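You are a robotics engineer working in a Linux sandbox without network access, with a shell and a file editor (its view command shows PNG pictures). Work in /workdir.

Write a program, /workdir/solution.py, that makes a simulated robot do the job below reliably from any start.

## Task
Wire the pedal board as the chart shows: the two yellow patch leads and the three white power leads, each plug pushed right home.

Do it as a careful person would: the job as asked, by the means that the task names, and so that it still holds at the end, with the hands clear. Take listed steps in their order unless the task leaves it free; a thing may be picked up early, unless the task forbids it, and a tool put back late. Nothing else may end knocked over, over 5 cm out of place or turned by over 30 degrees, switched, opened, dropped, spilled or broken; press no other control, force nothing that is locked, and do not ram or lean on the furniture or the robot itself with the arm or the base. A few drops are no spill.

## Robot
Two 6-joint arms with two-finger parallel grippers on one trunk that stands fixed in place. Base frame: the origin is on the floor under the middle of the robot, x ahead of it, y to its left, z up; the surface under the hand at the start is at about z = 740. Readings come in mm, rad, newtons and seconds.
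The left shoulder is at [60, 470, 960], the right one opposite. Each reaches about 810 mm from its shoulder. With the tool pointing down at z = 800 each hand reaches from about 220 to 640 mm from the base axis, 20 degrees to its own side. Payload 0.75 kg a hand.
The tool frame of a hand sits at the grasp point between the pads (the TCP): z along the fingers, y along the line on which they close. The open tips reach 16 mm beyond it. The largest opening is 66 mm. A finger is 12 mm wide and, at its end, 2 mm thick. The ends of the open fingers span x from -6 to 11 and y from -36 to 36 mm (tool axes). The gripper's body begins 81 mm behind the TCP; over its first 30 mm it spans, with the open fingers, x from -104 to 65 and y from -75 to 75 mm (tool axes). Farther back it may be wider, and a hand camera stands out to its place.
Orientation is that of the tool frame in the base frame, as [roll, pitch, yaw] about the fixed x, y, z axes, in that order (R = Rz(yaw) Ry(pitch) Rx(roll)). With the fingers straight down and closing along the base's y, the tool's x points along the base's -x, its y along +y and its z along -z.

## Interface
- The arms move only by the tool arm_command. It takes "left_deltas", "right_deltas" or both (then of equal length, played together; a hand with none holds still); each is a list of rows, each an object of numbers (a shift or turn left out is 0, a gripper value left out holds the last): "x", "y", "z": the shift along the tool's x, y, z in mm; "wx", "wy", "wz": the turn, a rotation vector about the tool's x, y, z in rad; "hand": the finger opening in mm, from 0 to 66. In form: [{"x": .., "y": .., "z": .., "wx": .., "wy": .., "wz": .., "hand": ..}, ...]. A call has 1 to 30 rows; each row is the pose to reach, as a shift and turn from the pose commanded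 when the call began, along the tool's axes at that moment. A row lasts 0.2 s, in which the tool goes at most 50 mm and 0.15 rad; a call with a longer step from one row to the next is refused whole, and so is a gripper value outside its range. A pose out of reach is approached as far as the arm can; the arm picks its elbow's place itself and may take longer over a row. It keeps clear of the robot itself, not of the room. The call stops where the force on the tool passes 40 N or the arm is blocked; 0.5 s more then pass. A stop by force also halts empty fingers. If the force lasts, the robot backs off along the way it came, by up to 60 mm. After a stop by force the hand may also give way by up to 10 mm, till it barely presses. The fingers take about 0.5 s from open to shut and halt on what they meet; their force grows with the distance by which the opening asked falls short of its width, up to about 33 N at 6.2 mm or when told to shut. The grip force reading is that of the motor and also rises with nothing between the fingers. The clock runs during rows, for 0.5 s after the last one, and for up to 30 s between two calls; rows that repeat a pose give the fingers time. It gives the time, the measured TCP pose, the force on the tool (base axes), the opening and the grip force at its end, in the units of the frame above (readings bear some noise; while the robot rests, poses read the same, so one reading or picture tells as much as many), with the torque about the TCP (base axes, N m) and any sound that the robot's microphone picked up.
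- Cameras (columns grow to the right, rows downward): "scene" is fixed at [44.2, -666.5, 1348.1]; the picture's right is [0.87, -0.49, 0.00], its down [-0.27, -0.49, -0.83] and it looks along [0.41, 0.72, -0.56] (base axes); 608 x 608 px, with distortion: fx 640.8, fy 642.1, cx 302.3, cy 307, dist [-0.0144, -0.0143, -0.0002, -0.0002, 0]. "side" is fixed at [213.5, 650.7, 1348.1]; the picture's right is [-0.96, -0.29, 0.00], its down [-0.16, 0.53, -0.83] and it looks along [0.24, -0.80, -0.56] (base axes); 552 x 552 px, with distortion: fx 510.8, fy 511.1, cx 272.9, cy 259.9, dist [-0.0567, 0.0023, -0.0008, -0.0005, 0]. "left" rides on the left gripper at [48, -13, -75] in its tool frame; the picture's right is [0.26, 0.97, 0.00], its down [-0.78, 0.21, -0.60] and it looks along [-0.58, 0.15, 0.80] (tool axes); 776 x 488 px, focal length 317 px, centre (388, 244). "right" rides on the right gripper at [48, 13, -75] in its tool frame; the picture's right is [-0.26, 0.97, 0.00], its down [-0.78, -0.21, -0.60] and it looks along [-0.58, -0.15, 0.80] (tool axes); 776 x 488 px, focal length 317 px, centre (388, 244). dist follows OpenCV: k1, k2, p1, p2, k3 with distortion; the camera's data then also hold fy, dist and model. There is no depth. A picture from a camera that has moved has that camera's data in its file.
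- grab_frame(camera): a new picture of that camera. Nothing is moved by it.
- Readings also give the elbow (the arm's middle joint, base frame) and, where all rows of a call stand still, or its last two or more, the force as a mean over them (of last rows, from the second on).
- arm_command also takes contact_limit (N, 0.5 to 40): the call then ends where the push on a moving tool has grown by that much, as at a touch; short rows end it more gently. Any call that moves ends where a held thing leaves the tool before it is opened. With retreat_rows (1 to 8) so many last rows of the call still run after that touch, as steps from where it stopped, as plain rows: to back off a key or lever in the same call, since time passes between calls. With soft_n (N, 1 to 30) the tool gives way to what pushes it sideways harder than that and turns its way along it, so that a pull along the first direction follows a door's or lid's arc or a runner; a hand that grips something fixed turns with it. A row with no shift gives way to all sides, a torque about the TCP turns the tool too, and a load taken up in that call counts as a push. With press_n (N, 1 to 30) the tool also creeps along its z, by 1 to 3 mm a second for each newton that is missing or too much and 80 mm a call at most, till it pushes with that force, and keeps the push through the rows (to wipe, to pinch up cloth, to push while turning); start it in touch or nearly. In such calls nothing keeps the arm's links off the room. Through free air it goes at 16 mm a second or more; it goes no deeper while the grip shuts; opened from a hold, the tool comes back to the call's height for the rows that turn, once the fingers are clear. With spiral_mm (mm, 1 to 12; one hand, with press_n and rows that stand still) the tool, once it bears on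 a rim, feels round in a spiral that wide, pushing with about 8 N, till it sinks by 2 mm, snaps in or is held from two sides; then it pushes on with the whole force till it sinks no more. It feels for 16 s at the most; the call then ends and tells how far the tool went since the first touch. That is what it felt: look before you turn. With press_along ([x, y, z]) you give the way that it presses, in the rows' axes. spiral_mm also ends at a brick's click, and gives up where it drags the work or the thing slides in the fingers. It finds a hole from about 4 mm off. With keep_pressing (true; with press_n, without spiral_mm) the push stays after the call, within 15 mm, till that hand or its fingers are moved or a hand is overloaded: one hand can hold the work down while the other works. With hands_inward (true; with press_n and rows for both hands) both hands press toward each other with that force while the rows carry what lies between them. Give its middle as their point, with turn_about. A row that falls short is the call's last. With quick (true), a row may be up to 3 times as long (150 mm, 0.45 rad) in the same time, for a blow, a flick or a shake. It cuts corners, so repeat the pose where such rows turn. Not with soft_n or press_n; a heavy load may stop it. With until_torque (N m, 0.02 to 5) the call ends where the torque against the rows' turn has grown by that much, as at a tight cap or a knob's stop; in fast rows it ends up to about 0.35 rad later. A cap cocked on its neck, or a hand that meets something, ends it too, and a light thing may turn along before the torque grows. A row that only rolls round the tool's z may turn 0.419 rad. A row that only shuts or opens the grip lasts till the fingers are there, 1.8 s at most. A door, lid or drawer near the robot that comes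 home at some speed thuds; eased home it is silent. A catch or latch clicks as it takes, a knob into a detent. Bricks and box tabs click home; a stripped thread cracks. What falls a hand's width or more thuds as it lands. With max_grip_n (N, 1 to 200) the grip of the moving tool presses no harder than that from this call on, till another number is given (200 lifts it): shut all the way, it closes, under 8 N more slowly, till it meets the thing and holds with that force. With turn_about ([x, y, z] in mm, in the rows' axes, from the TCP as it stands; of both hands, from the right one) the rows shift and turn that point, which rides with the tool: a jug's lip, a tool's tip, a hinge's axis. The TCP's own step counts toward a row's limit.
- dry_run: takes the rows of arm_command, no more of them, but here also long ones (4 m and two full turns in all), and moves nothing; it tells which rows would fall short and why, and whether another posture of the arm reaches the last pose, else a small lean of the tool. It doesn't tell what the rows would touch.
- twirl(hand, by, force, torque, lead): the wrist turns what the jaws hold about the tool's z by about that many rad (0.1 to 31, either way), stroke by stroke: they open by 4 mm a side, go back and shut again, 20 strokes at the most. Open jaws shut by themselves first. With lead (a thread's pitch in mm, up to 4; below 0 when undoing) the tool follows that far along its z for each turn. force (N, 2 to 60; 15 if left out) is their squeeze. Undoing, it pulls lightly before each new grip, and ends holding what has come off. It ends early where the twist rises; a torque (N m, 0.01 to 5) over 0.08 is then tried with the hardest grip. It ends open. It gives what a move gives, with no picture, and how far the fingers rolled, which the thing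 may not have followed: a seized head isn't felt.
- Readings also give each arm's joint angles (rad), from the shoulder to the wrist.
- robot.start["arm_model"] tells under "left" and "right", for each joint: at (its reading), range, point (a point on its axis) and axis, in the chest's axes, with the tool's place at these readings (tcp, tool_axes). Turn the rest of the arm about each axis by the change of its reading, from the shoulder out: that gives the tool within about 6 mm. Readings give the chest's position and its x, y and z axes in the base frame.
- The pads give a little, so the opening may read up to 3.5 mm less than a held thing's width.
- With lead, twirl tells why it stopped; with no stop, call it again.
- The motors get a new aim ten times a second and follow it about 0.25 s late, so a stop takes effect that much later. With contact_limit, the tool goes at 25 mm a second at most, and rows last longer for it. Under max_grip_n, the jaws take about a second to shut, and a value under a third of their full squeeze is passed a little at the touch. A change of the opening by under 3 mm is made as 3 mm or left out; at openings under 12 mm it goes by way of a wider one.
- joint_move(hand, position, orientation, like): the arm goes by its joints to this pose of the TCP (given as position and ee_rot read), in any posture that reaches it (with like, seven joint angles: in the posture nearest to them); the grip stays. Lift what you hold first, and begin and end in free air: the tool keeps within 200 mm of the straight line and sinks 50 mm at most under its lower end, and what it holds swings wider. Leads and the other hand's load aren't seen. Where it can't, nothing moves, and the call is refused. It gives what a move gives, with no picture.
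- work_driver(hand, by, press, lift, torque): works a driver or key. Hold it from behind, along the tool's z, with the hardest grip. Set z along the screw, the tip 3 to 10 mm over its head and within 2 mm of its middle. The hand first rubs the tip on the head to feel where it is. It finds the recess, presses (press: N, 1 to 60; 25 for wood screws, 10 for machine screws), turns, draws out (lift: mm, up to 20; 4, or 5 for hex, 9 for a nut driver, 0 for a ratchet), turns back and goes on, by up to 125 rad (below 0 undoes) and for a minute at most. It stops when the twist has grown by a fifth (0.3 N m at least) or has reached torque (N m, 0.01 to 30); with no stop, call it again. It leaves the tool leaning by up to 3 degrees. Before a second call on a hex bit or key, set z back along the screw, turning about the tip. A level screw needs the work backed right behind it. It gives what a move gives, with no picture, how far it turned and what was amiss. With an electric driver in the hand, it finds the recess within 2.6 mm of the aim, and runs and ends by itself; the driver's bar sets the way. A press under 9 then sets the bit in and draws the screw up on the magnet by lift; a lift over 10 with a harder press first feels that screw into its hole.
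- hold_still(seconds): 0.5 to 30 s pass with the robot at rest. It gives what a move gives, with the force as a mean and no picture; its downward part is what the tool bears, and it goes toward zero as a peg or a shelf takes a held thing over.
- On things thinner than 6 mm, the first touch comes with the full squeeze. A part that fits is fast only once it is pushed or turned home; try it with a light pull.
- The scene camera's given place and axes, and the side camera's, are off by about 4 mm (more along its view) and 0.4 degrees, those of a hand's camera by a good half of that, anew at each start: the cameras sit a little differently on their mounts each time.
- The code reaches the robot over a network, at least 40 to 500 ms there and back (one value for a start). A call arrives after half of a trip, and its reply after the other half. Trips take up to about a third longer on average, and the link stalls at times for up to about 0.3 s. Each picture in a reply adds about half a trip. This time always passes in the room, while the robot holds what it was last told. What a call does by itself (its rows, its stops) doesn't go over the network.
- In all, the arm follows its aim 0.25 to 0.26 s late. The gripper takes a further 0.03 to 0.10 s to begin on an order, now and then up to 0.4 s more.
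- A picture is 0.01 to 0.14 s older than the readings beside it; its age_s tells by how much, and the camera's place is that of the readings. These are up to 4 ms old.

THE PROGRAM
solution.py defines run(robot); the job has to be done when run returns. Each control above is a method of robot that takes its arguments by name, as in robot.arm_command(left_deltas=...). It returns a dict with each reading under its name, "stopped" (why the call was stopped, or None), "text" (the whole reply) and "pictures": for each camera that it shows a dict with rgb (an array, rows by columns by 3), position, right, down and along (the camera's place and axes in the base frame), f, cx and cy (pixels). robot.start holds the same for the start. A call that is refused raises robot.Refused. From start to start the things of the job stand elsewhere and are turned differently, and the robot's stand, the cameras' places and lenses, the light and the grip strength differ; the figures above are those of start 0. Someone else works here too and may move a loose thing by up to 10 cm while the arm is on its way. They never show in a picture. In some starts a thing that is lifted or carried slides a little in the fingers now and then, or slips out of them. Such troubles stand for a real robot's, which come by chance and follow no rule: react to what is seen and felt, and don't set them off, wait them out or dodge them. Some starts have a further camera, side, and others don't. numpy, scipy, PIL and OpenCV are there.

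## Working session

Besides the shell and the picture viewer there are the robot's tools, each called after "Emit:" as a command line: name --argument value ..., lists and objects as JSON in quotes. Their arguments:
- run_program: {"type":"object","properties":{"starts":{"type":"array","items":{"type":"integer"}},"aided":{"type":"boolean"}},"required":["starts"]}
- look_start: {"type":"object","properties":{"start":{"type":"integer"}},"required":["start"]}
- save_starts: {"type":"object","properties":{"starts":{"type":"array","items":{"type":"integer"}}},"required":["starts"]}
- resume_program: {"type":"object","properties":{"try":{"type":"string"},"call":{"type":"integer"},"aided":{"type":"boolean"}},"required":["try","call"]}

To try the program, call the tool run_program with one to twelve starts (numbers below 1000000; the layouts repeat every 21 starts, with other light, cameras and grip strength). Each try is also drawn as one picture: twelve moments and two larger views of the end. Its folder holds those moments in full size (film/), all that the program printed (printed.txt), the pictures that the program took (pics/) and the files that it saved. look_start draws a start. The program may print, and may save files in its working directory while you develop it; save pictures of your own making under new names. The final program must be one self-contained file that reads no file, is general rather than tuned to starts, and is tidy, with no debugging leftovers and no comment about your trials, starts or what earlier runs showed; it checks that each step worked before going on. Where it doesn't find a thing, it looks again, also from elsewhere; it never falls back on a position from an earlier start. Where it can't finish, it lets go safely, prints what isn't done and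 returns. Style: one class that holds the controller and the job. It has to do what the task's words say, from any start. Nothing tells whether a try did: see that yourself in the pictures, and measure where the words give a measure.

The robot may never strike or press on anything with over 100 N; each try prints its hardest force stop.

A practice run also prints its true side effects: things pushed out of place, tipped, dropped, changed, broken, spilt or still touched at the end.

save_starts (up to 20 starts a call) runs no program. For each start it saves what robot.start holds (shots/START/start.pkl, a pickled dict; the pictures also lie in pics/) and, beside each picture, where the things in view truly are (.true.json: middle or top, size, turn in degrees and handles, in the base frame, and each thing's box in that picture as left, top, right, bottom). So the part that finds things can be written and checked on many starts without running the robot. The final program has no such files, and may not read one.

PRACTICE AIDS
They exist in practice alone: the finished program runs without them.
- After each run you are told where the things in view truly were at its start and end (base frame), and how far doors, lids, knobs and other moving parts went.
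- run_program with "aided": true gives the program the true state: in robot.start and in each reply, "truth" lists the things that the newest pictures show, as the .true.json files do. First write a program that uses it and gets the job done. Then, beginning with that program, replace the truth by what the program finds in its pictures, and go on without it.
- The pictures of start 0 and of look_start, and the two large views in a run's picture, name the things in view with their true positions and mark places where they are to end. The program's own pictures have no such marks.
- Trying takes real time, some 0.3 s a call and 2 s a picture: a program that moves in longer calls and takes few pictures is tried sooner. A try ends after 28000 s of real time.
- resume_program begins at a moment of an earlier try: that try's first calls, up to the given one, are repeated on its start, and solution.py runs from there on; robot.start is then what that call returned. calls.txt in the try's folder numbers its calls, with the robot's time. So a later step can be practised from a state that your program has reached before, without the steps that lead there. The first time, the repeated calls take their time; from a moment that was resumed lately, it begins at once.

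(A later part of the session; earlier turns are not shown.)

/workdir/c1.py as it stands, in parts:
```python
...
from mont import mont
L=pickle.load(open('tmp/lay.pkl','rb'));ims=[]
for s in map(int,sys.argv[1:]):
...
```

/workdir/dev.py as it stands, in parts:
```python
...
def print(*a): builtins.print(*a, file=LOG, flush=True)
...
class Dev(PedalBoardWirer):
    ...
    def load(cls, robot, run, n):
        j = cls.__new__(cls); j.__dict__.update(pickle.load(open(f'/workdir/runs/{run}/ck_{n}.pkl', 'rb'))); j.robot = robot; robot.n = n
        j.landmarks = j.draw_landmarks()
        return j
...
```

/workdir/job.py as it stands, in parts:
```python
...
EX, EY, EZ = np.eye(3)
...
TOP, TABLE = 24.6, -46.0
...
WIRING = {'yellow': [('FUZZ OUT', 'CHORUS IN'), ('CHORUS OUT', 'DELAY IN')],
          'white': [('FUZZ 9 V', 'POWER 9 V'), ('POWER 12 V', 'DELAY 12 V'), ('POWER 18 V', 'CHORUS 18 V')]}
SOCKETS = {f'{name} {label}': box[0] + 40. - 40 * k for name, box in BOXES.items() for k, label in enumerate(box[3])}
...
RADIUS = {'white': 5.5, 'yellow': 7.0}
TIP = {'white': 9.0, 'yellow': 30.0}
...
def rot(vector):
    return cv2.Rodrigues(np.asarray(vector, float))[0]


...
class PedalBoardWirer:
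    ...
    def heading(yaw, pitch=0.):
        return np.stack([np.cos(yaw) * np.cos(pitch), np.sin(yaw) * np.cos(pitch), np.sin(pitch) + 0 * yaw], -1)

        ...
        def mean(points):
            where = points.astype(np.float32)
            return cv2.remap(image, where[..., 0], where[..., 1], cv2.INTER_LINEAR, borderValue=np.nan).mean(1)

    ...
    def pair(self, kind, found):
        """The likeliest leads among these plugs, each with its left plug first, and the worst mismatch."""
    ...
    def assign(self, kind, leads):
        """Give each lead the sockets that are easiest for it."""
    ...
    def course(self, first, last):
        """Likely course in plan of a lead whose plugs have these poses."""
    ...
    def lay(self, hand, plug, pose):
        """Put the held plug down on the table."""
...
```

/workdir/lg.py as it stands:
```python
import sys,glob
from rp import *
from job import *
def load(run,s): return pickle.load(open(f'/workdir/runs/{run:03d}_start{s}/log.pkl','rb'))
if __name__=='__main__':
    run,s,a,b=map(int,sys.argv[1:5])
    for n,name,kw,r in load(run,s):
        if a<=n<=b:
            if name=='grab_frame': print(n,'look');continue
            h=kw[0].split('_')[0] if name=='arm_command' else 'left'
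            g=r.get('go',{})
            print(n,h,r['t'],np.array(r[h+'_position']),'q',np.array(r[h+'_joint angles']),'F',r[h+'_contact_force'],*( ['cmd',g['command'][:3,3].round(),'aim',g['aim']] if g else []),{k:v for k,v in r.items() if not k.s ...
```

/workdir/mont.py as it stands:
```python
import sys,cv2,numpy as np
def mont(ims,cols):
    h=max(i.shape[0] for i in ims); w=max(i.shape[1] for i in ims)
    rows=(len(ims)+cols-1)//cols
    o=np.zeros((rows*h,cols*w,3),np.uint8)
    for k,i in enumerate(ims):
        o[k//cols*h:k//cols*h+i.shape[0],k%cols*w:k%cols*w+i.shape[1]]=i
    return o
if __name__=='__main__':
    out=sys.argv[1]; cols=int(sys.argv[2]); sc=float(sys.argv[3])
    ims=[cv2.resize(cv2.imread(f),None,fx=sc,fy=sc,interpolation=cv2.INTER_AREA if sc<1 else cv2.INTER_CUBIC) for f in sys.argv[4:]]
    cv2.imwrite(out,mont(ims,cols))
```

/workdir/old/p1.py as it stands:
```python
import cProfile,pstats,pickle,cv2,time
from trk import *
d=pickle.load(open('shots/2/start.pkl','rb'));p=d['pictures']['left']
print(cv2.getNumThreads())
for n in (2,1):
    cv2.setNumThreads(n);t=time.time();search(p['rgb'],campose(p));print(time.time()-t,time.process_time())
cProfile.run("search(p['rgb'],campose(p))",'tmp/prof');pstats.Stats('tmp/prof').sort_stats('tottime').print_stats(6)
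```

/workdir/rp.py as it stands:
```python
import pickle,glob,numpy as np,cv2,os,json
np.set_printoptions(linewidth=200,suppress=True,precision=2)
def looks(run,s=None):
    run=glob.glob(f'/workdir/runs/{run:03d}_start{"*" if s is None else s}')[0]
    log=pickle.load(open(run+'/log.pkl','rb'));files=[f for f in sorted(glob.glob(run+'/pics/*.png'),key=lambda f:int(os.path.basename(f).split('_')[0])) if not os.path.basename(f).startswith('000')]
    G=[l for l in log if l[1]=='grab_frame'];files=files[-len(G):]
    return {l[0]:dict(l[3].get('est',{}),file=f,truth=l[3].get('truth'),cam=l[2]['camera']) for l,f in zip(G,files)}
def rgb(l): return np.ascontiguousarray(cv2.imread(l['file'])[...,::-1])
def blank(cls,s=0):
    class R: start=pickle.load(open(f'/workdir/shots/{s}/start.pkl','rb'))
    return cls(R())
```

View /workdir/tmp/m.png

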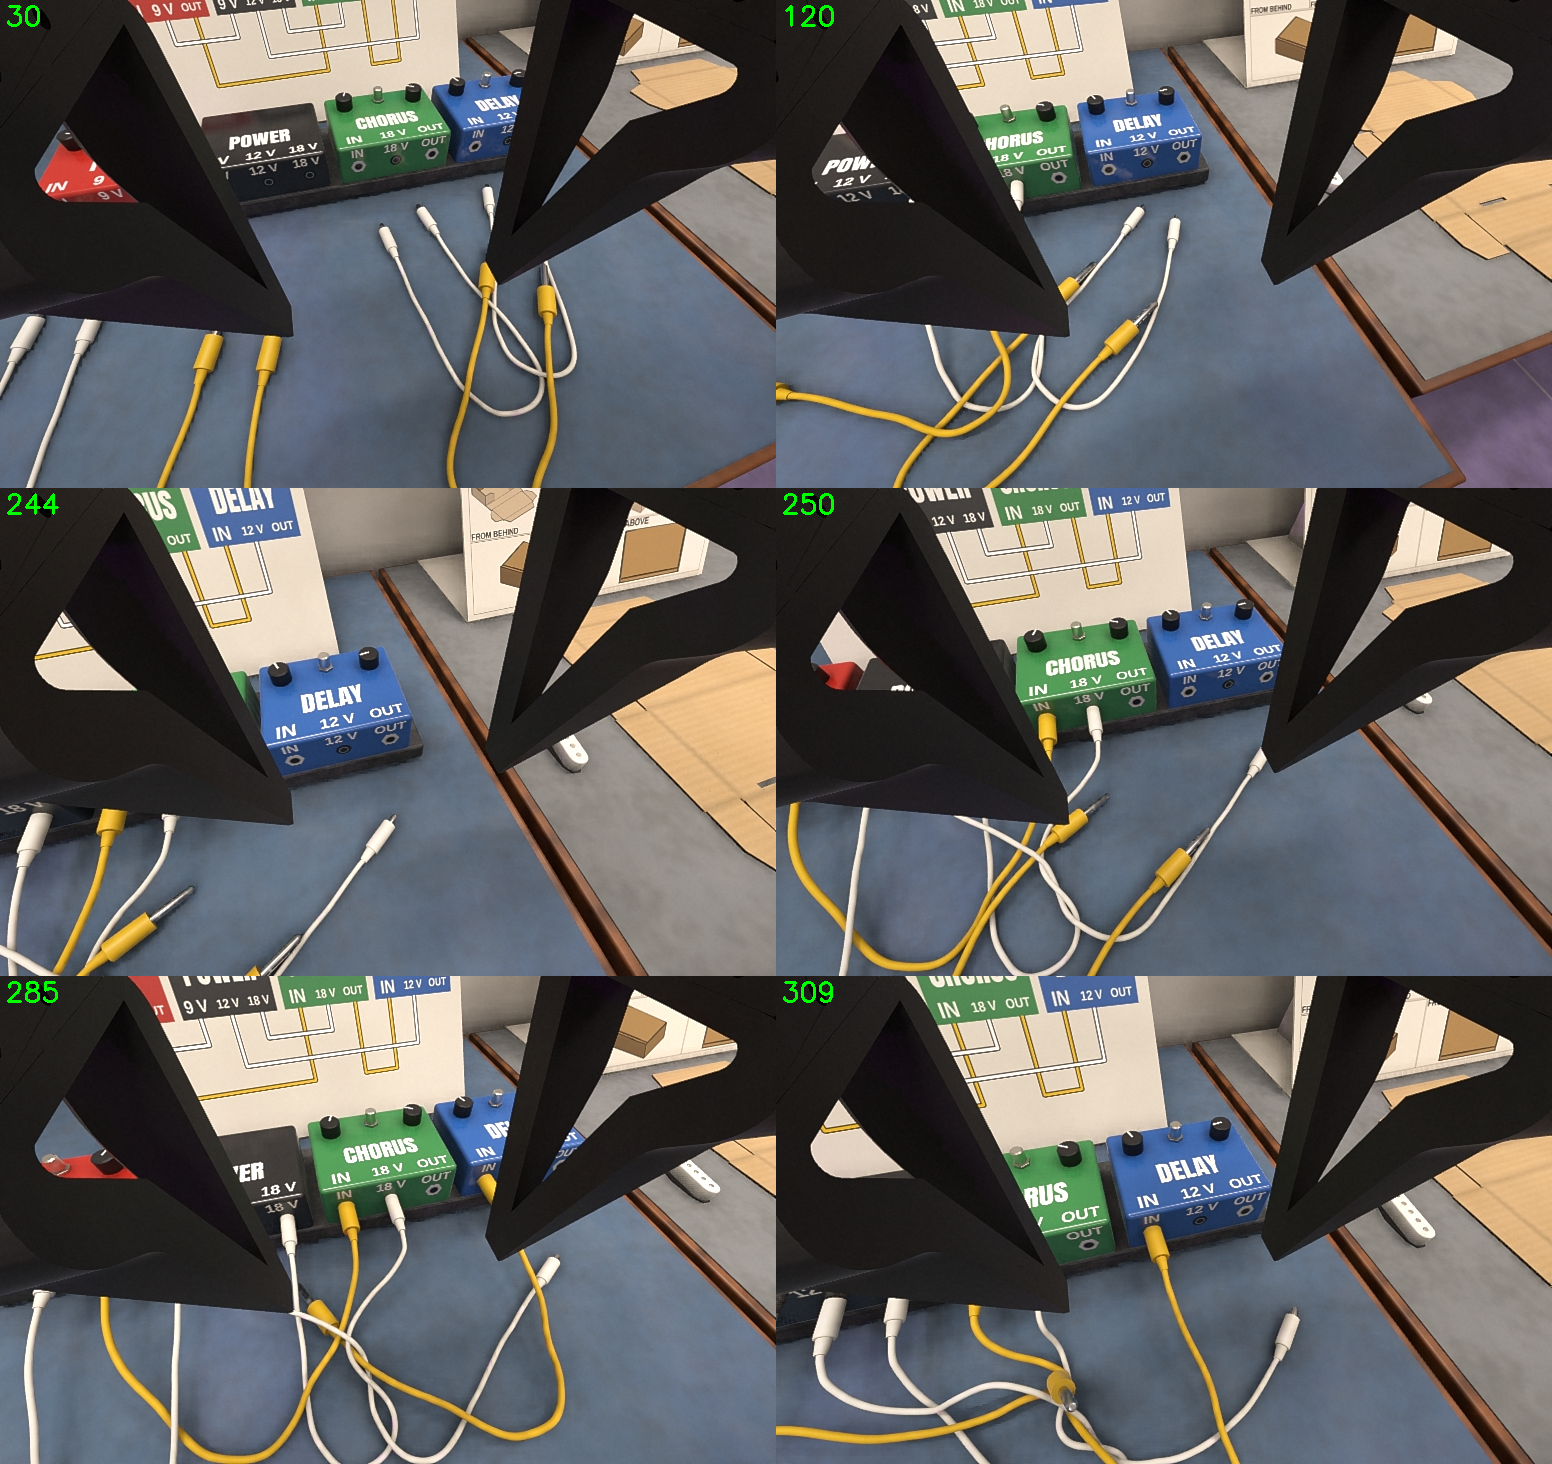

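```bash
cd /workdir && python - <<'E'
from rp import *
L=looks(21,17)
l=L[30]
for t in l['truth']:
    s=str(t); print(s[:520])
E
python p1.py | cut -c1-150
```

```text
{'name': 'yellow patch lead', 'centre': [286.0, 134.0, 743.0], 'corners': [[219.0, 140.0, 742.0], [353.0, 86.0, 747.0], [369.0, 131.0, 747.0], [235.0, 173.0, 742.0]], 'top_z': 747.0}
{'name': 'yellow patch plug', 'centre': [398.0, 121.0, 747.0], 'size': [14.0, 14.0, 66.0], 'yaw': 71.0, 'tilt': 90, 'foot_top_z': [740.0, 754.0]}
{'name': 'yellow patch plug', 'centre': [383.0, 76.0, 747.0], 'size': [14.0, 14.0, 66.0], 'yaw': 71.0, 'tilt': 90, 'foot_top_z': [740.0, 754.0]}
{'name': 'yellow patch lead', 'centre': [283.0, -79.0, 746.0], 'corners': [[223.0, -48.0, 743.0], [328.0, -145.0, 750.0], [366.0, -108.0, 749.0], [251.0, -25.0, 743.0]], 'top_z': 750.0}
{'name': 'yellow patch plug', 'centre': [392.0, -124.0, 747.0], 'size': [14.0, 14.0, 66.0], 'yaw': 57.0, 'tilt': 86, 'foot_top_z': [737.0, 757.0]}
{'name': 'yellow patch plug', 'centre': [354.0, -162.0, 747.0], 'size': [14.0, 14.0, 66.0], 'yaw': 57.0, 'tilt': 84, 'foot_top_z': [737.0, 757.0]}
{'name': 'white power lead', 'centre': [338.0, 262.0, 742.0], 'corners': [[266.0, 253.0, 742.0], [422.0, 223.0, 745.0], [431.0, 270.0, 745.0], [275.0, 294.0, 742.0]], 'top_z': 745.0}
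{'name': 'white power plug', 'centre': [451.0, 266.0, 745.0], 'size': [11.0, 11.0, 46.0], 'yaw': 80.0, 'tilt': 90, 'foot_top_z': [740.0, 751.0]}
{'name': 'white power plug', 'centre': [442.0, 219.0, 745.0], 'size': [11.0, 11.0, 46.0], 'yaw': 80.0, 'tilt': 90, 'foot_top_z': [740.0, 751.0]}
{'name': 'white power lead', 'centre': [352.0, -83.0, 743.0], 'corners': [[283.0, -73.0, 742.0], [290.0, -118.0, 742.0], [448.0, -96.0, 745.0], [434.0, -47.0, 745.0]], 'top_z': 745.0}
{'name': 'white power plug', 'centre': [454.0, -46.0, 745.0], 'size': [11.0, 11.0, 46.0], 'yaw': 92.0, 'tilt': 90, 'foot_top_z': [740.0, 751.0]}
{'name': 'white power plug', 'centre': [469.0, -94.0, 745.0], 'size': [11.0, 11.0, 46.0], 'yaw': 96.0, 'tilt': 90, 'foot_top_z': [739.0, 751.0]}
{'name': 'white power lead', 'centre': [365.0, -150.0, 743.0], 'corners': [[292.0, -143.0, 745.0], [438.0, -207.0, 745.0], [457.0, -163.0, 745.0], [310.0, -105.0, 744.0]], 'top_z': 745.0}
{'name': 'white power plug', 'centre': [476.0, -171.0, 745.0], 'size': [11.0, 11.0, 46.0], 'yaw': 67.0, 'tilt': 90, 'foot_top_z': [740.0, 751.0]}
{'name': 'white power plug', 'centre': [457.0, -215.0, 745.0], 'size': [11.0, 11.0, 46.0], 'yaw': 67.0, 'tilt': 90, 'foot_top_z': [740.0, 751.0]}
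{'name': 'blue-tipped pole piece', 'centre': [330.0, 385.0, 754.0], 'size': [10.0, 10.0, 18.0], 'yaw': -90.0, 'tilt': 0, 'foot_top_z': [745.0, 762.0]}
020_start0    -155 move [ 68.  34. -19.] b rel [ 16. -45.  19.] db [  7. -10. -39.] after [-45. -89. -20.]
020_start0     -65 move [64. 70. -8.] b rel [  7. -48.   8.] db [  5.  -9. -31.] after [ -52. -127.  -23.]
020_start0     -25 move [ 69. 122.   3.] b rel [ -3. -48.  -4.] db [ -1.  -3. -45.] after [ -73. -173.  -49.]
020_start0     105 move [55. 85.  2.] b rel [ -2. -48.  -3.] db [  1.  -6. -23.] after [ -56. -139.  -26.]
020_start0      65 move [ 92. 273.  -6.] b rel [  5. -47.   6.] db [-10.  25. -81.] after [ -97. -295.  -75.]
020_start19   -105 move [ 67.   6. -15.] b rel [ 12. -47.  14.] db [ 17. -16. -27.] after [-38. -69. -13.]
020_start19    -65 move [33. 16. -6.] b rel [  5. -48.   5.] db [ 2. -1. -1.] after [-26. -65.   4.]
020_start19    -25 move [113.  62. -17.] b rel [ 14. -46.  17.] db [ 13. -16. -64.] after [ -86. -124.  -47.]
020_start19    105 move [77. 54. -3.] b rel [  2. -48.   3.] db [  6. -12. -28.] after [ -69. -114.  -25.]
020_start9     105 move [48. 64. 14.] b rel [-11. -47. -14.] db [ 1. -3. -5.] after [ -58. -114.  -19.]
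021_start1    -155 move [100.  41.  -9.] b rel [  7. -47.   9.] db [  4. -14. -49.] after [ -89. -102.  -40.]
021_start1     -65 move [66. 36. -4.] b rel [  3. -48.   4.] db [  4.  -8. -20.] after [-59. -92. -16.]
021_start1     -25 move [ 86.  94. -27.] b rel [ 22. -43.  27.] db [  0.  -7. -67.] after [ -64. -144.  -40.]
021_start1     105 move [102.  63. -18.] b rel [ 14. -46.  18.] db [ 11. -17. -48.] after [ -77. -126.  -30.]
021_start1      65 move [ 82. 274.  16.] b rel [-14. -46. -17.] db [-17.  15. -43.] after [-113. -305.  -60.]
021_start10   -105 move [ 89.   9. -18.] b rel [ 14. -46.  13.] db [ 19. -27. -39.] after [-56. -82. -26.]
021_start10    -65 move [100.  28.  33.] b rel [-26. -40. -33.] db [  2. -15. -12.] after [-124.  -83.  -45.]
021_start10    -25 move [129. 101.  32.] b rel [-26. -40. -33.] db [ -5.  -4. -42.] after [-160. -145.  -75.]
021_start10    105 move [65. 57.  8.] b rel [  12. -242.   82.] db [ -18.  189. -105.] after [ -71. -110.  -23.]
021_start10     65 move [160. 248. -21.] b rel [ 75. -70.   9.] db [-23.  14. -76.] after [-108. -304.  -67.]
021_start14   -105 move [106.  10.  12.] b rel [-10. -47. -12.] db [ 29. -42. -29.] after [-87. -99. -41.]
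021_start14    -65 move [65. 16.  0.] b rel [  1. -48.   2.] db [ 5. -6. -9.] after [-59. -70.  -7.]
021_start14    -25 move [160.  68. -31.] b rel [ 25. -41.  32.] db [ 21. -27. -87.] after [-114. -136.  -55.]
021_start14    105 move [144.  51. -14.] b rel [ 12. -46.  14.] db [ 12. -26. -59.] after [-120. -123.  -45.]
021_start14     65 move [160. 143. -58.] b rel [145. 524.  96.] db [ -7.   7. -90.] after [-22. 388.   6.]
021_start16    155 move [111.  80.   5.] b rel [ -4. -47.  -5.] db [ -2.  -9. -51.] after [-117. -136.  -56.]
021_start16     25 move [41. 44. -2.] b rel [  2. -49.   1.] db [  1.  -4. -13.] after [-38. -97. -12.]
021_start16   -105 move [86.  2.  7.] b rel [ -5. -48. -11.] db [ 28. -36. -18.] after [-63. -86. -29.]
021_start16     65 move [ 90. 280.  21.] b rel [-19. -44. -25.] db [-20.  24. -50.] after [-129. -300.  -75.]
021_start16    105 move [63. 93. -9.] b rel [  8. -48.   8.] db [  4.  -8. -35.] after [ -51. -149.  -27.]
021_start17     25 move [56. 61. -5.] b rel [ 16. -47.   9.] db [18.  3.  2.] after [ -22. -105.   11.]
021_start17    -25 move [144. 104. -17.] b rel [ 14. -46.  16.] db [  1. -15. -83.] after [-129. -165.  -67.]
021_start17    105 move [ 80. 120.  -7.] b rel [  6. -48.   7.] db [  1.  -9. -46.] after [ -73. -177.  -39.]
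021_start17     65 move [ 28. 234.  15.] b rel [-23. -43. -21.] db [ -5.  -8. -29.] after [ -56. -285.  -50.]
021_start17   -155 move [131.  41. -59.] b rel [ 52. -73.  61.] db [ 15. -58. -87.] after [ -64. -172.  -26.]
021_start18   -155 move [166.  98.  -6.] b rel [  5. -47.   6.] db [ 12.   3. -55.] after [-149. -142.  -49.]
021_start18     25 move [75. 26.  8.] b rel [ -8. -48.  -8.] db [  2. -14. -16.] after [-81. -88. -24.]
021_start18    195 move [138.  42.  22.] b rel [-20. -44. -24.] db [ 1.  0. 10.] after [-157.  -86.  -14.]
021_start18    -25 move [ 99. 101. -31.] b rel [ 25. -40.  31.] db [ -8. -15. -70.] after [ -82. -156.  -39.]
021_start18     65 move [ 89. 241.  30.] b rel [-23. -42. -28.] db [ -7.   4. -48.] after [-119. -279.  -76.]
021_start19    -65 move [33. 15. -7.] b rel [  6. -48.   7.] db [ 0. -1. -1.] after [-27. -64.   6.]
021_start19    -25 move [114.  62. -17.] b rel [ 14. -46.  17.] db [  7. -16. -65.] after [ -93. -124.  -48.]
021_start19    105 move [78. 54. -3.] b rel [  3. -48.   3.] db [  6. -10. -28.] after [ -69. -112.  -25.]
021_start19   -105 move [ 66.   6. -14.] b rel [ 11. -47.  14.] db [ 11. -22. -31.] after [-44. -75. -17.]
021_start19     65 move [129.  85. -58.] b rel [  60. -240.  -21.] db [-23.  22. -39.] after [ -92. -303.  -60.]
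021_start3    -155 move [135.  23. -29.] b rel [ 22. -41.  25.] db [ 32. -39. -69.] after [ -81. -103.  -44.]
021_start3     -65 move [104.  35.   2.] b rel [ -2. -48.  -2.] db [  6. -18. -34.] after [-100. -101.  -36.]
021_start3     -25 move [ 69. 137.  21.] b rel [-16. -45. -20.] db [ -8.   5. -37.] after [ -93. -177.  -57.]
021_start3     105 move [ 57. 106.  24.] b rel [-19. -44. -24.] db [ -2.  -2. -12.] after [ -78. -152.  -36.]
021_start3      65 move [124. 254. -19.] b rel [ 16. -45.  21.] db [ -6.  -2. -77.] after [-114. -301.  -56.]
021_start4    -155 move [114.   7.  37.] b rel [-28. -38. -37.] db [ 25. -57. -18.] after [-117. -102.  -55.]
021_start4     -65 move [96. 42.  0.] b rel [ -1. -48.  -0.] db [  8. -15. -30.] after [ -89. -105.  -30.]
021_start4     155 move [ 92. -24. -24.] b rel [ 22. -75.   6.] db [ 16. -24. -26.] after [-54. -75. -20.]
021_start4      65 move [125. 261. -20.] b rel [ 89. -54.  15.] db [-25.  26. -82.] after [ -61. -289.  -67.]
021_start4     105 move [145.  63. -27.] b rel [ 22. -43.  27.] db [ 19. -26. -70.] after [-104. -132.  -43.]
021_start5    -155 move [116.  18. -15.] b rel [ 12. -46.  12.] db [ 19. -22. -45.] after [-85. -86. -33.]
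021_start5      25 move [68. 27.  1.] b rel [  0. -47.  -1.] db [  4.  -8. -15.] after [-64. -82. -16.]
021_start5     -25 move [114.  85. -19.] b rel [ 16. -46.  19.] db [  1. -11. -68.] after [ -97. -142.  -49.]
021_start5     105 move [101.  69. -28.] b rel [ 23. -42.  26.] db [ 11. -17. -52.] after [ -67. -128.  -26.]
021_start5      65 move [163. 146. -45.] b rel [  36. -169.   -2.] db [-17.  18. -74.] after [-144. -297.  -76.]
021_start6    -155 move [96. 32. 34.] b rel [-26. -39. -34.] db [ 51. -42.  -4.] after [ -71. -113.  -38.]
021_start6     -65 move [ 77.  31. -17.] b rel [ 14. -46.  17.] db [  8. -12. -32.] after [-55. -89. -15.]
021_start6     -25 move [147. 101.  -1.] b rel [  0. -48.  -0.] db [ -3. -11. -73.] after [-150. -160.  -73.]
021_start6     105 move [ 50. -17. -10.] b rel [  -8. -142.  -54.] db [27. 11.  8.] after [ -31. -114.  -46.]
021_start6      65 move [ 69. 287.  29.] b rel [-13. -14.  -5.] db [ 11. -10. -66.] after [ -71. -311.  -71.]
021_start9     105 move [48. 64. 14.] b rel [-11. -47. -14.] db [ 0. -3. -7.] after [ -59. -114.  -21.]
021_start9     155 move [81. 87.  4.] b rel [ -3. -49.  -3.] db [  0.  -2. -38.] after [ -84. -138.  -41.]
021_start9      25 move [45. 60.  2.] b rel [ -1. -48.  -1.] db [  2.  -6. -19.] after [ -44. -114.  -20.]
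021_start9    -105 move [120.  54. -25.] b rel [ 18. -44.  21.] db [  9. -23. -68.] after [ -93. -121.  -47.]
021_start9      65 move [159. 248. -37.] b rel [  78. -141.   -7.] db [-18. 125. -63.] after [ -99. -264.  -70.]
```

```bash
cd /workdir && cat > d1.py <<'E'
from rp import *
from job import *
from mont import mont
L=pickle.load(open('tmp/lay.pkl','rb'))
def layout(s,cls=PedalBoardWirer):
    j=blank(cls);B,P=L[s];R=rot(EZ*np.radians(B[2]))[:2,:2]
    j.state[:4]=[B[0]-530,B[1]-40,0,np.radians(B[2])]
    F=[]
    for k,c,y in P:
        k='white' if k[0]=='w' else 'yellow';yaw=np.radians(y-B[2]);m=(np.array(c[:2])-B[:2])@R
        F.append(SimpleNamespace(kind=k,share=1,pose=np.r_[m+(12.5+1 if k=='white' else 13)*j.heading(yaw)[:2],TABLE+RADIUS[k],yaw,0]))
    for k in WIRING: j.assign(k,j.pair(k,F)[0])
    return j
def draw(j,title):
    I=np.full((250,520,3),70,np.uint8);sc=.7
    P=lambda p:np.int32(np.c_[260-p[:,1]*sc,25-p[:,0]*sc])
    for n,y in SOCKETS.items():
        if any(n in pr for k in WIRING for pr in WIRING[k]):
            cv2.circle(I,P(np.array([[0,y]]))[0],4,(255,255,255) if 'V' in n else (0,220,255),-1)
    for x in(-100,-200):cv2.line(I,(0,int(25-x*sc)),(520,int(25-x*sc)),(90,90,90))
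    for p in sorted(j.plugs,key=lambda p:p.kind):
        c=(255,255,255) if p.kind=='white' else (0,220,255)
        cv2.polylines(I,[P(j.course(p.pose,p.partner.pose))],False,c,1,cv2.LINE_AA)
        h=j.heading(p.pose[3])[:2]
        cv2.polylines(I,[P(np.array([p.pose[:2],p.pose[:2]-26*h]))],False,c,7,cv2.LINE_AA)
        cv2.polylines(I,[P(np.array([p.pose[:2],p.pose[:2]+TIP[p.kind]*h]))],False,(180,180,180),3,cv2.LINE_AA)
        if not p.seated:cv2.polylines(I,[P(np.array([p.pose[:2],[0,SOCKETS[p.socket]]]))],False,(0,160,0),1,cv2.LINE_AA)
    cv2.putText(I,title,(5,22),0,.7,(0,255,0),2)
    return I
if __name__=='__main__':
    cv2.imwrite('tmp/m.png',mont([draw(layout(s),str(s)) for s in range(21)],3))
E
python d1.py
```

```text
(no output)
```

View /workdir/tmp/m.png

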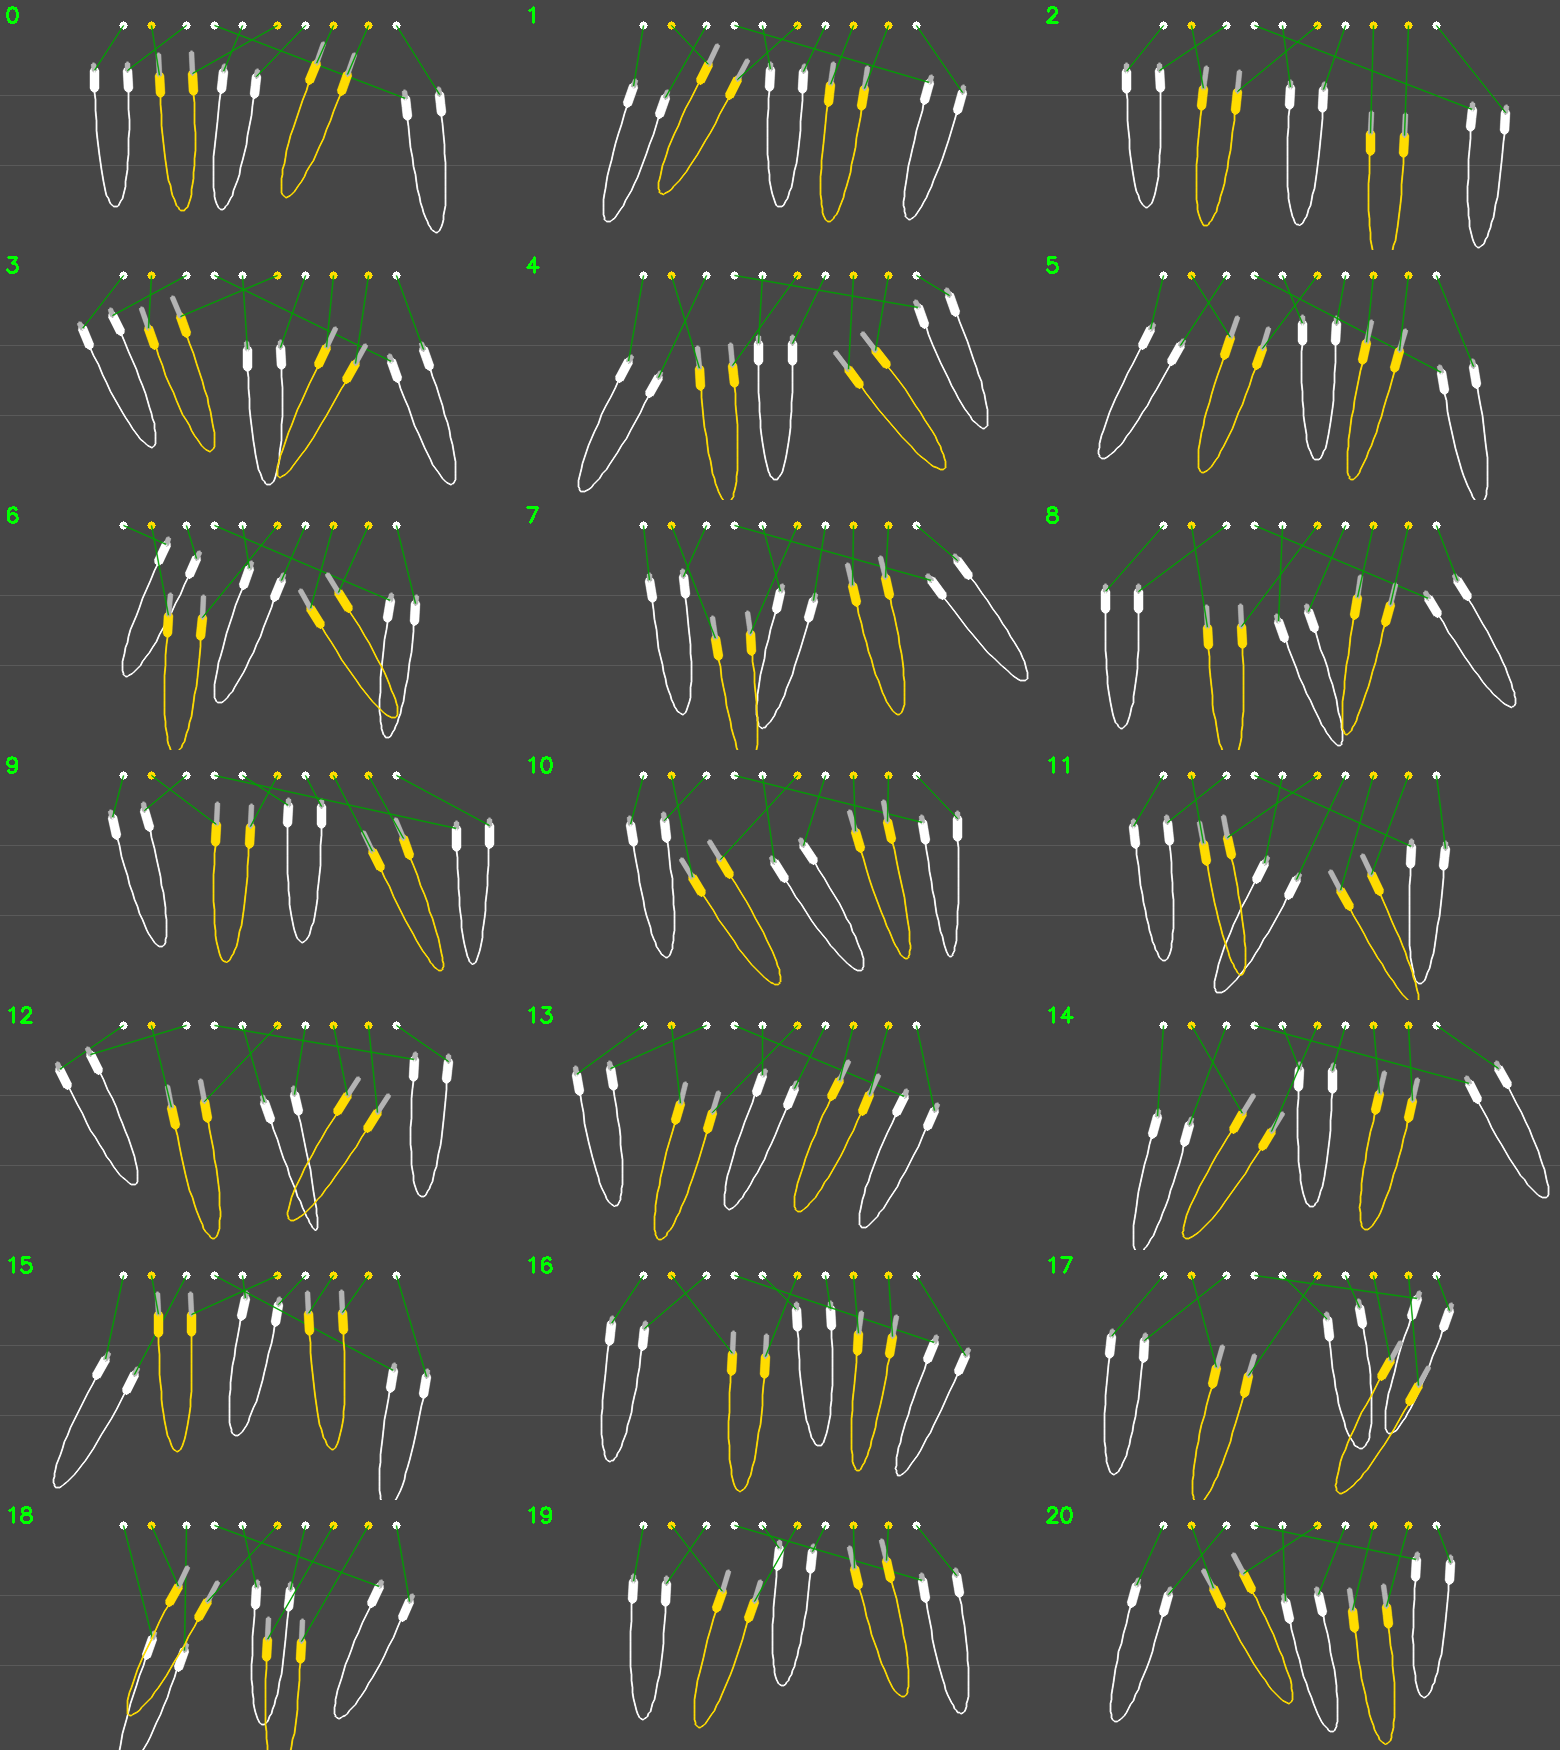

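```bash
cd /workdir && python - <<'E'
import re,glob,numpy as np,pickle
np.set_printoptions(linewidth=200,suppress=True,precision=2)
A=[]
for d in sorted(glob.glob('runs/02[01]_start*')):
    for l in open(d+'/log.txt'):
        if l.startswith('      at'):
            v=[float(x) for x in re.findall(r'-?\d+\.?\d*',l)];A.append(v[1:6])
            if max(abs(v[2]),abs(v[3]))>1.1: print(d[5:],l.strip())
print(len(A),np.std(A,0),np.mean(A,0))
D=pickle.load(open('tmp/p1.pkl','rb'))
PART={155:-25,-105:-155,195:105,65:-195,25:-65};PART.update({v:k for k,v in PART.items()})
R=[]
for n,t,a,b,c in D:
    s=np.sign(t-PART[t])
    if np.hypot(*(a-b)[:2])>60: continue
    R.append([-a[0],s*(t-a[1]),s*b[2],c[0]-b[0],s*(c[1]-b[1]),s*c[2]])
R=np.array(R);dx,dy,h0=R.T[:3]
for sc in (40,60,90):
  push=np.maximum(0,dx-45)*np.exp(-np.maximum(dy,0)/sc);pull=np.maximum(0,dy-120)
  for k,F in ((3,[push,pull]),(4,[push,pull,np.ones(len(R))]),(5,[dx,dy,np.ones(len(R)),h0])):
    F=np.array(F).T;w=np.linalg.lstsq(F,R[:,k],rcond=None)[0];print(sc,k,w,np.std(F@w-R[:,k]),np.std(R[:,k]))
E
grep -vE '^      F|^    look|^     fit|^      at' runs/021_start6/log.txt | cut -c1-200 | sed -n '18,75p'
```

```text
020_start19 at   25 [-0.7 -0.6 -2.2] [-0.2 -0.1] F [-2.4 -3.5 1.2] w 12.6 32.6
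020_start19 at   35 [1.3 -0.2 1.9] [-0.2 0.2] F [-3.2 -5.1 0.8] w 12.6 33.3
020_start19 at   126 [0.7 1.5 -0.3] [0.4 -0.2] F [-1.1 2.3 1.1] w 12.3 33.2
020_start19 at   213 [-0.3 0.8 -1.3] [0.1 -0.1] F [-2.0 1.6 1.4] w 12.3 32.7
020_start19 at   274 [3.6 5.3 30.4] [-0.5 0.9] F [-9.0 -15.8 5.2] w 9.6 33.4
020_start9 at   53 [-23.3 20.8 33.7] [12.8 0.5] F [0.0 -0.3 0.1] w 9.9 23.6
020_start9 at   65 [-21.5 22.6 35.8] [12.4 1.3] F [0.2 -0.5 0.9] w 9.9 23.8
020_start9 at   77 [-20.1 26.0 36.0] [12.4 0.8] F [-0.1 -0.5 0.9] w 9.9 24.2
020_start9 at   89 [-16.4 32.7 33.2] [12.8 1.2] F [0.3 -0.2 2.2] w 9.9 23.9
020_start9 at   101 [-14.5 38.6 35.4] [13.0 1.4] F [-0.8 -0.2 0.7] w 9.9 24.1
020_start9 at   113 [-9.7 39.9 34.4] [13.7 2.0] F [-0.8 -0.0 0.5] w 9.9 24.2
020_start9 at   125 [-8.0 46.6 38.6] [13.9 2.1] F [-0.8 0.2 0.9] w 9.9 24.0
020_start9 at   137 [-13.3 51.9 30.0] [16.0 1.8] F [2.8 -0.1 -2.6] w 9.9 24.6
020_start9 at   149 [-17.7 51.4 38.0] [15.9 1.4] F [-2.6 0.3 1.2] w 9.9 24.0
020_start9 at   161 [-18.1 61.6 35.1] [16.3 1.6] F [-3.4 0.5 1.6] w 9.7 23.5
021_start1 at   176 [-0.5 2.1 -1.2] [-0.1 -0.1] F [-1.6 2.8 1.7] w 12.3 30.1
021_start1 at   206 [-0.5 -1.2 -0.7] [-0.1 -0.1] F [-2.8 4.4 1.3] w 9.4 30.3
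021_start1 at   257 [0.4 0.2 -1.2] [-0.1 0.1] F [-3.8 -5.9 1.2] w 9.4 29.7
021_start14 at   30 [0.5 1.0 -1.3] [0.1 -0.2] F [-4.1 4.7 0.7] w 12.4 32.9
021_start16 at   96 [-1.1 0.8 -1.3] [0.3 -0.3] F [-4.2 1.8 0.6] w 12.8 24.8
021_start16 at   250 [-1.0 -0.5 -1.2] [0.1 -0.2] F [-3.9 3.7 1.5] w 9.8 24.8
021_start16 at   300 [-1.1 0.2 -1.4] [-0.0 -0.2] F [-1.3 1.5 2.4] w 9.8 25.5
021_start17 at   74 [-0.9 2.0 -0.5] [0.1 -0.2] F [-3.4 -4.7 1.0] w 9.6 24.0
021_start17 at   99 [0.1 1.3 -0.9] [0.2 -0.3] F [-0.2 0.3 0.8] w 12.9 24.0
021_start18 at   35 [-0.4 -1.7 -0.9] [-0.2 -0.2] F [-5.5 -5.0 0.5] w 12.7 28.1
021_start18 at   186 [1.4 -1.3 0.3] [0.1 0.1] F [-4.4 5.3 0.2] w 12.4 27.9
021_start18 at   303 [-1.1 -0.4 -1.2] [-0.1 -0.1] F [-3.0 7.0 1.7] w 9.7 27.6
021_start19 at   110 [-0.1 0.0 -1.4] [-0.2 -0.0] F [-2.7 3.3 1.9] w 9.6 32.8
021_start3 at   265 [4.8 -0.4 1.2] [-1.5 9.6] F [-2.1 -2.8 6.6] w 9.6 25.9
021_start4 at   29 [-0.3 1.2 0.0] [-0.0 -0.0] F [-3.8 -7.7 1.5] w 12.6 25.0
021_start5 at   144 [0.6 1.1 -1.6] [0.2 -0.2] F [-1.8 3.9 1.7] w 12.7 32.4
021_start6 at   29 [-0.6 -0.4 -1.9] [-0.4 -0.2] F [-2.8 -3.2 1.6] w 12.5 31.2
021_start6 at   68 [1.8 1.6 1.8] [-0.2 0.1] F [-2.7 -2.8 0.3] w 12.5 31.1
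021_start6 at   150 [1.0 1.7 0.2] [-0.0 -0.1] F [-2.1 -2.8 0.5] w 12.5 30.8
021_start6 at   239 [0.4 -0.5 -5.7] [0.0 -0.5] F [-6.5 3.7 4.4] w 9.8 30.7
021_start9 at   166 [-0.5 -1.2 -0.2] [0.1 -0.2] F [-3.0 2.5 1.4] w 9.9 23.6
021_start9 at   226 [-0.0 2.0 -1.7] [0.3 -0.3] F [-2.4 6.0 0.4] w 12.9 24.0
167 [8.35 9.85 8.71 3.33 0.87] [1.02 2.41 2.02 0.84 0.06]
40 3 [ 0.54 -0.05] 8.031163280236752 11.817254334235175
40 4 [-0.72  0.08 -3.51] 7.920596226564028 14.219812078770786
40 5 [-0.38 -0.17 10.96  0.27] 9.475904589201782 20.567098860936987
60 3 [ 0.41 -0.06] 8.343200657108362 11.817254334235175
60 4 [-0.61  0.07 -1.82] 8.36808975586478 14.219812078770786
60 5 [-0.38 -0.17 10.96  0.27] 9.475904589201782 20.567098860936987
90 3 [ 0.32 -0.06] 8.891165286407876 11.817254334235175
90 4 [-0.48  0.07 -1.65] 9.207560795177352 14.219812078770786
90 5 [-0.38 -0.17 10.96  0.27] 9.475904589201782 20.567098860936987
  plan white [-53 89 339] POWER 9 V 105.0
  loose y[-122 -84 34]>-105 y[-96 -123 34]>-155 y[-147 123 -1]>155 y[-147 75 -0]>-25 w[-63 12 343]>25 w[-77 -34 343]>-65 w[-95 -192 -3]>65 w[-96 -228 -2]>-195 w[-35 133 339]>195 w[-53 89 339]>105
WIRE 14 DELAY IN -155.0 real 80
 PICK 14 right tilt 20 at [-96 -123 34]
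   picked -0.7 21 [-107.3 -129.4 -28.9]  F [-1.0 -0.9 3.5] w 12.5 31.0
 PUSH True snap True n 16 max 25 roll 0 q [0.61 0.65 1.55 -0.34 0.71 0.76] 45 [32.3 -0.9 0.3] [-0.0 0.2] F [-3.2 -1.3 2.0] w 12.8 31.2
     seen y[-71 -42 38]1.00/150 | gaps y-155:-0.4
     seen y[-147 124 -0]1.00/181 y[-147 76 -1]1.00/178 y[-71 -42 38]0.82/159 | gaps y-155:-0.4
  loose y[-71 -42 38]>-105 y[-147 124 -0]>155 y[-147 76 -1]>-25 w[-63 12 343]>25 w[-77 -34 343]>-65 w[-95 -192 -3]>65 w[-96 -228 -2]>-195 w[-35 133 339]>195 w[-53 89 339]>105
WIRE 52 CHORUS OUT -105.0 real 239
 PICK 52 right tilt 20 at [-71 -42 38]
   picked -1.1 60 [-81.4 -50.5 -29.3]  F [-1.2 -1.1 3.0] w 12.5 31.3
 PUSH True snap True n 12 max 19 roll 0 q [0.68 0.74 1.36 -0.30 0.84 0.79] 80 [32.2 -0.3 -1.1] [-0.1 -0.0] F [-6.3 -4.3 5.6] w 12.5 31.4
  loose y[-147 124 -0]>155 y[-147 76 -1]>-25 w[-63 12 343]>25 w[-77 -34 343]>-65 w[-95 -192 -3]>65 w[-96 -228 -2]>-195 w[-35 133 339]>195 w[-53 89 339]>105
WIRE 82 CHORUS 18 V -65.0 real 396
 PICK 82 right tilt 40 at [-77 -34 343]
   picked -0.0 90 [-95.2 -26.5 -28.4]  F [-1.6 -0.5 4.1] w 9.8 31.5
 PUSH True snap True n 8 max 19 roll 0 q [0.84 0.75 1.48 -0.93 0.66 1.45] 106 [9.8 0.6 -0.4] [-0.2 -0.3] F [-13.4 -11.3 8.1] w 9.8 31.1
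     seen w[-55 24 15]1.00/151 w[-69 -222 331]1.00/143 w[-53 89 339]0.95/148 w[-37 135 339]0.82/149 w[-82 -236 355]0.98/118 w[-57 -374 175]0.77/79 | gaps y-155:-0.4 w-65:0.3
  loose y[-147 124 -0]>155 y[-147 76 -1]>-25 w[-55 24 15]>25 w[-69 -222 331]>65 w[-82 -236 355]>-195 w[-37 135 339]>195 w[-53 89 339]>105
WIRE 110 POWER 18 V 25.0 real 516
 PICK 110 right tilt 40 at [-55 24 15]
   picked -0.0 118 [-71.9 18.2 -28.4]  F [-3.0 -4.7 5.8] w 9.8 31.1
 PUSH True snap True n 7 max 16 roll 0 q [0.95 0.97 1.04 -0.79 0.87 1.33] 133 [9.3 0.1 -0.9] [-0.8 -0.0] F [-8.3 -7.5 5.7] w 9.8 30.9
  loose y[-147 124 -0]>155 y[-147 76 -1]>-25 w[-69 -222 331]>65 w[-82 -236 355]>-195 w[-37 135 339]>195 w[-53 89 339]>105
WIRE 135 CHORUS IN -25.0 real 631
 PICK 135 right tilt 40 at [-147 76 -1]
   picked 0.1 142 [-164.5 78.4 -28.3]  F [-2.3 -6.5 3.0] w 12.8 30.9
 PUSH True snap True n 13 max 22 roll 0 q [0.88 0.84 1.31 -0.86 0.74 1.39] 163 [31.2 -0.8 -0.2] [-0.4 0.1] F [-0.7 1.5 2.3] w 12.5 30.3
     seen y[-150 135 73]1.00/149 | gaps y-155:-0.4 w-65:0.3
  loose y[-150 135 73]>155 w[-69 -222 331]>65 w[-82 -236 355]>-195 w[-37 135 339]>195 w[-53 89 339]>105
WIRE 168 FUZZ OUT 155.0 real 797
 PICK 168 left tilt 30 at [-150 135 73]
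   picked -0.4 175 [-154.6 120.1 -28.4]  F [-4.2 6.4 4.3] w 12.5 31.3
 PUSH True snap True n 14 max 19 roll 0 q [0.79 0.78 1.33 -0.49 0.70 1.18] 197 [32.1 0.6 -0.4] [0.4 -0.1] F [-4.5 3.2 1.3] w 12.5 31.2
  loose w[-69 -222 331]>65 w[-82 -236 355]>-195 w[-37 135 339]>195 w[-53 89 339]>105
WIRE 199 FUZZ 9 V 195.0 real 972
 PICK 199 left tilt 30 at [-37 135 339]
   picked 10.0 208 [-45.1 134.7 -18.0]  F [-1.0 -0.2 17.3] w 0.0 20.7
! SETBACK 208 ['wire', 'wire', 'pick', 'pick', 'check_grip']
Setback: the fingers do not hold the plug alone
     seen w[-53 89 338]0.98/178 w[-36 134 339]0.84/145 | gaps y-155:-0.4 y155:0.1 w-65:0.3
  loose w[-69 -222 331]>65 w[-82 -236 355]>-195 w[-36 134 339]>195 w[-53 89 338]>105
WIRE 212 FUZZ 9 V 195.0 real 1053
 PICK 212 left tilt 30 at [-36 134 339]
! STOP 217 stopped in row 4 (left hand): the force on the tool passed its limit at 48 N (the readings are from after the stop); the commanded pose is now the measured one
! TEXT 217 stopped in row 4 (left hand): the force on the tool passed its limit at 48 N (the readings are from after the stop); the commanded pose is now the measured one
   picked 33.9 217 [-48.2 140.8 5.9]  F [-12.2 8.9 13.5] w 20.0 3.4
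! SETBACK 217 ['wire', 'pick', 'pick', 'go', 'go']
Setback: stopped in row 4 (left hand): the force on the tool passed its limit at 48 N (the readings are from after the stop); the commanded pose is now the measured one
     seen w[-53 89 338]0.98/177 w[-37 133 339]0.82/139 | gaps y-155:-0.4 y155:0.4 w-65:0.3
  loose w[-69 -222 331]>65 w[-82 -236 355]>-195 w[-37 133 339]>195 w[-53 89 338]>105
WIRE 222 FUZZ 9 V 195.0 real 1099
 PICK 222 left tilt 30 at [-37 133 339]
   picked 4.9 231 [-49.0 134.6 -23.1]  F [-0.5 -1.5 15.3] w 9.8 31.1
 PUSH True snap False n 10 max 22 roll 0 q [0.71 0.78 1.38 -0.37 0.68 1.03] 249 [12.9 -0.5 -23.4] [0.7 -0.4] F [-7.7 5.0 7.1] w 9.8 30.4
! SETBACK 250 ['wire', 'insert', 'make_fast', 'make_fast', 'see_hold']
Setback: the plug sits badly in the fingers
```

```bash
cd /workdir && grep -n -A32 '^WIRE 24[0-9]\|^WIRE 25[0-9]' runs/021_start3/log.txt | cut -c1-170 | head -48; python lg.py 21 3 255 268 | cut -c1-220
```

```text
255 right 408.5 [475.   38.1 800.6] q [ 0.99  1.02  0.    0.88 -0.48  0.85  1.26] F [-5.0, -8.0, 1.7] cmd [480.  42. 812.] aim [ 0.99  1.01  0.86 -0.48  0.86  1.26] {}
256 right 409.8 [475.7  37.8 800.5] q [ 0.99  1.02  0.    0.87 -0.47  0.85  1.25] F [-6.3, -4.2, 0.9] {}
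257 right 411.1 [477.2  37.7 800.6] q [ 0.99  1.02  0.    0.87 -0.47  0.85  1.26] F [-7.2, -2.0, 0.5] {}
258 right 412.5 [479.7  37.7 800.5] q [ 0.98  1.03  0.    0.86 -0.47  0.85  1.25] F [-14.2, -5.6, 1.3] {}
259 right 413.8 [480.3  37.9 800.5] q [ 0.98  1.04  0.    0.84 -0.47  0.87  1.25] F [-19.2, -9.7, 4.2] {}
260 right 415.2 [480.5  37.8 800.3] q [ 0.98  1.04  0.    0.84 -0.46  0.87  1.24] F [-21.1, -10.2, 4.4] {}
261 right 416.7 [480.7  37.7 800.2] q [ 0.98  1.04  0.    0.84 -0.45  0.87  1.23] F [-22.9, -8.3, 3.5] {}
262 right 418.1 [480.9  37.7 800.1] q [ 0.98  1.04  0.    0.84 -0.45  0.87  1.24] F [-26.0, -12.2, 3.4] {}
263 right 419.4 [481.1  37.7 800.1] q [ 0.98  1.04  0.    0.84 -0.45  0.87  1.24] F [-27.5, -15.5, 2.4] {}
264 right 420.8 [481.5  38.4 799.5] q [ 0.98  1.04  0.    0.84 -0.46  0.86  1.25] F [-2.2, -2.7, 6.6] {}
265 look
266 right 422.9 [488.5  36.  801.5] q [ 0.92  1.13  0.    0.61 -0.22  1.05  1.02] F [-18.4, -8.2, 1.8] {'heard': 'snap'}
267 right 424.3 [488.8  36.1 801.5] q [ 0.92  1.14  0.    0.58 -0.21  1.07  1.01] F [-22.6, -8.9, 3.8] {}
268 right 425.6 [488.7  36.5 801.7] q [ 0.93  1.15  0.    0.57 -0.21  1.08  1.02] F [-8.4, -11.3, 2.3] {}
```

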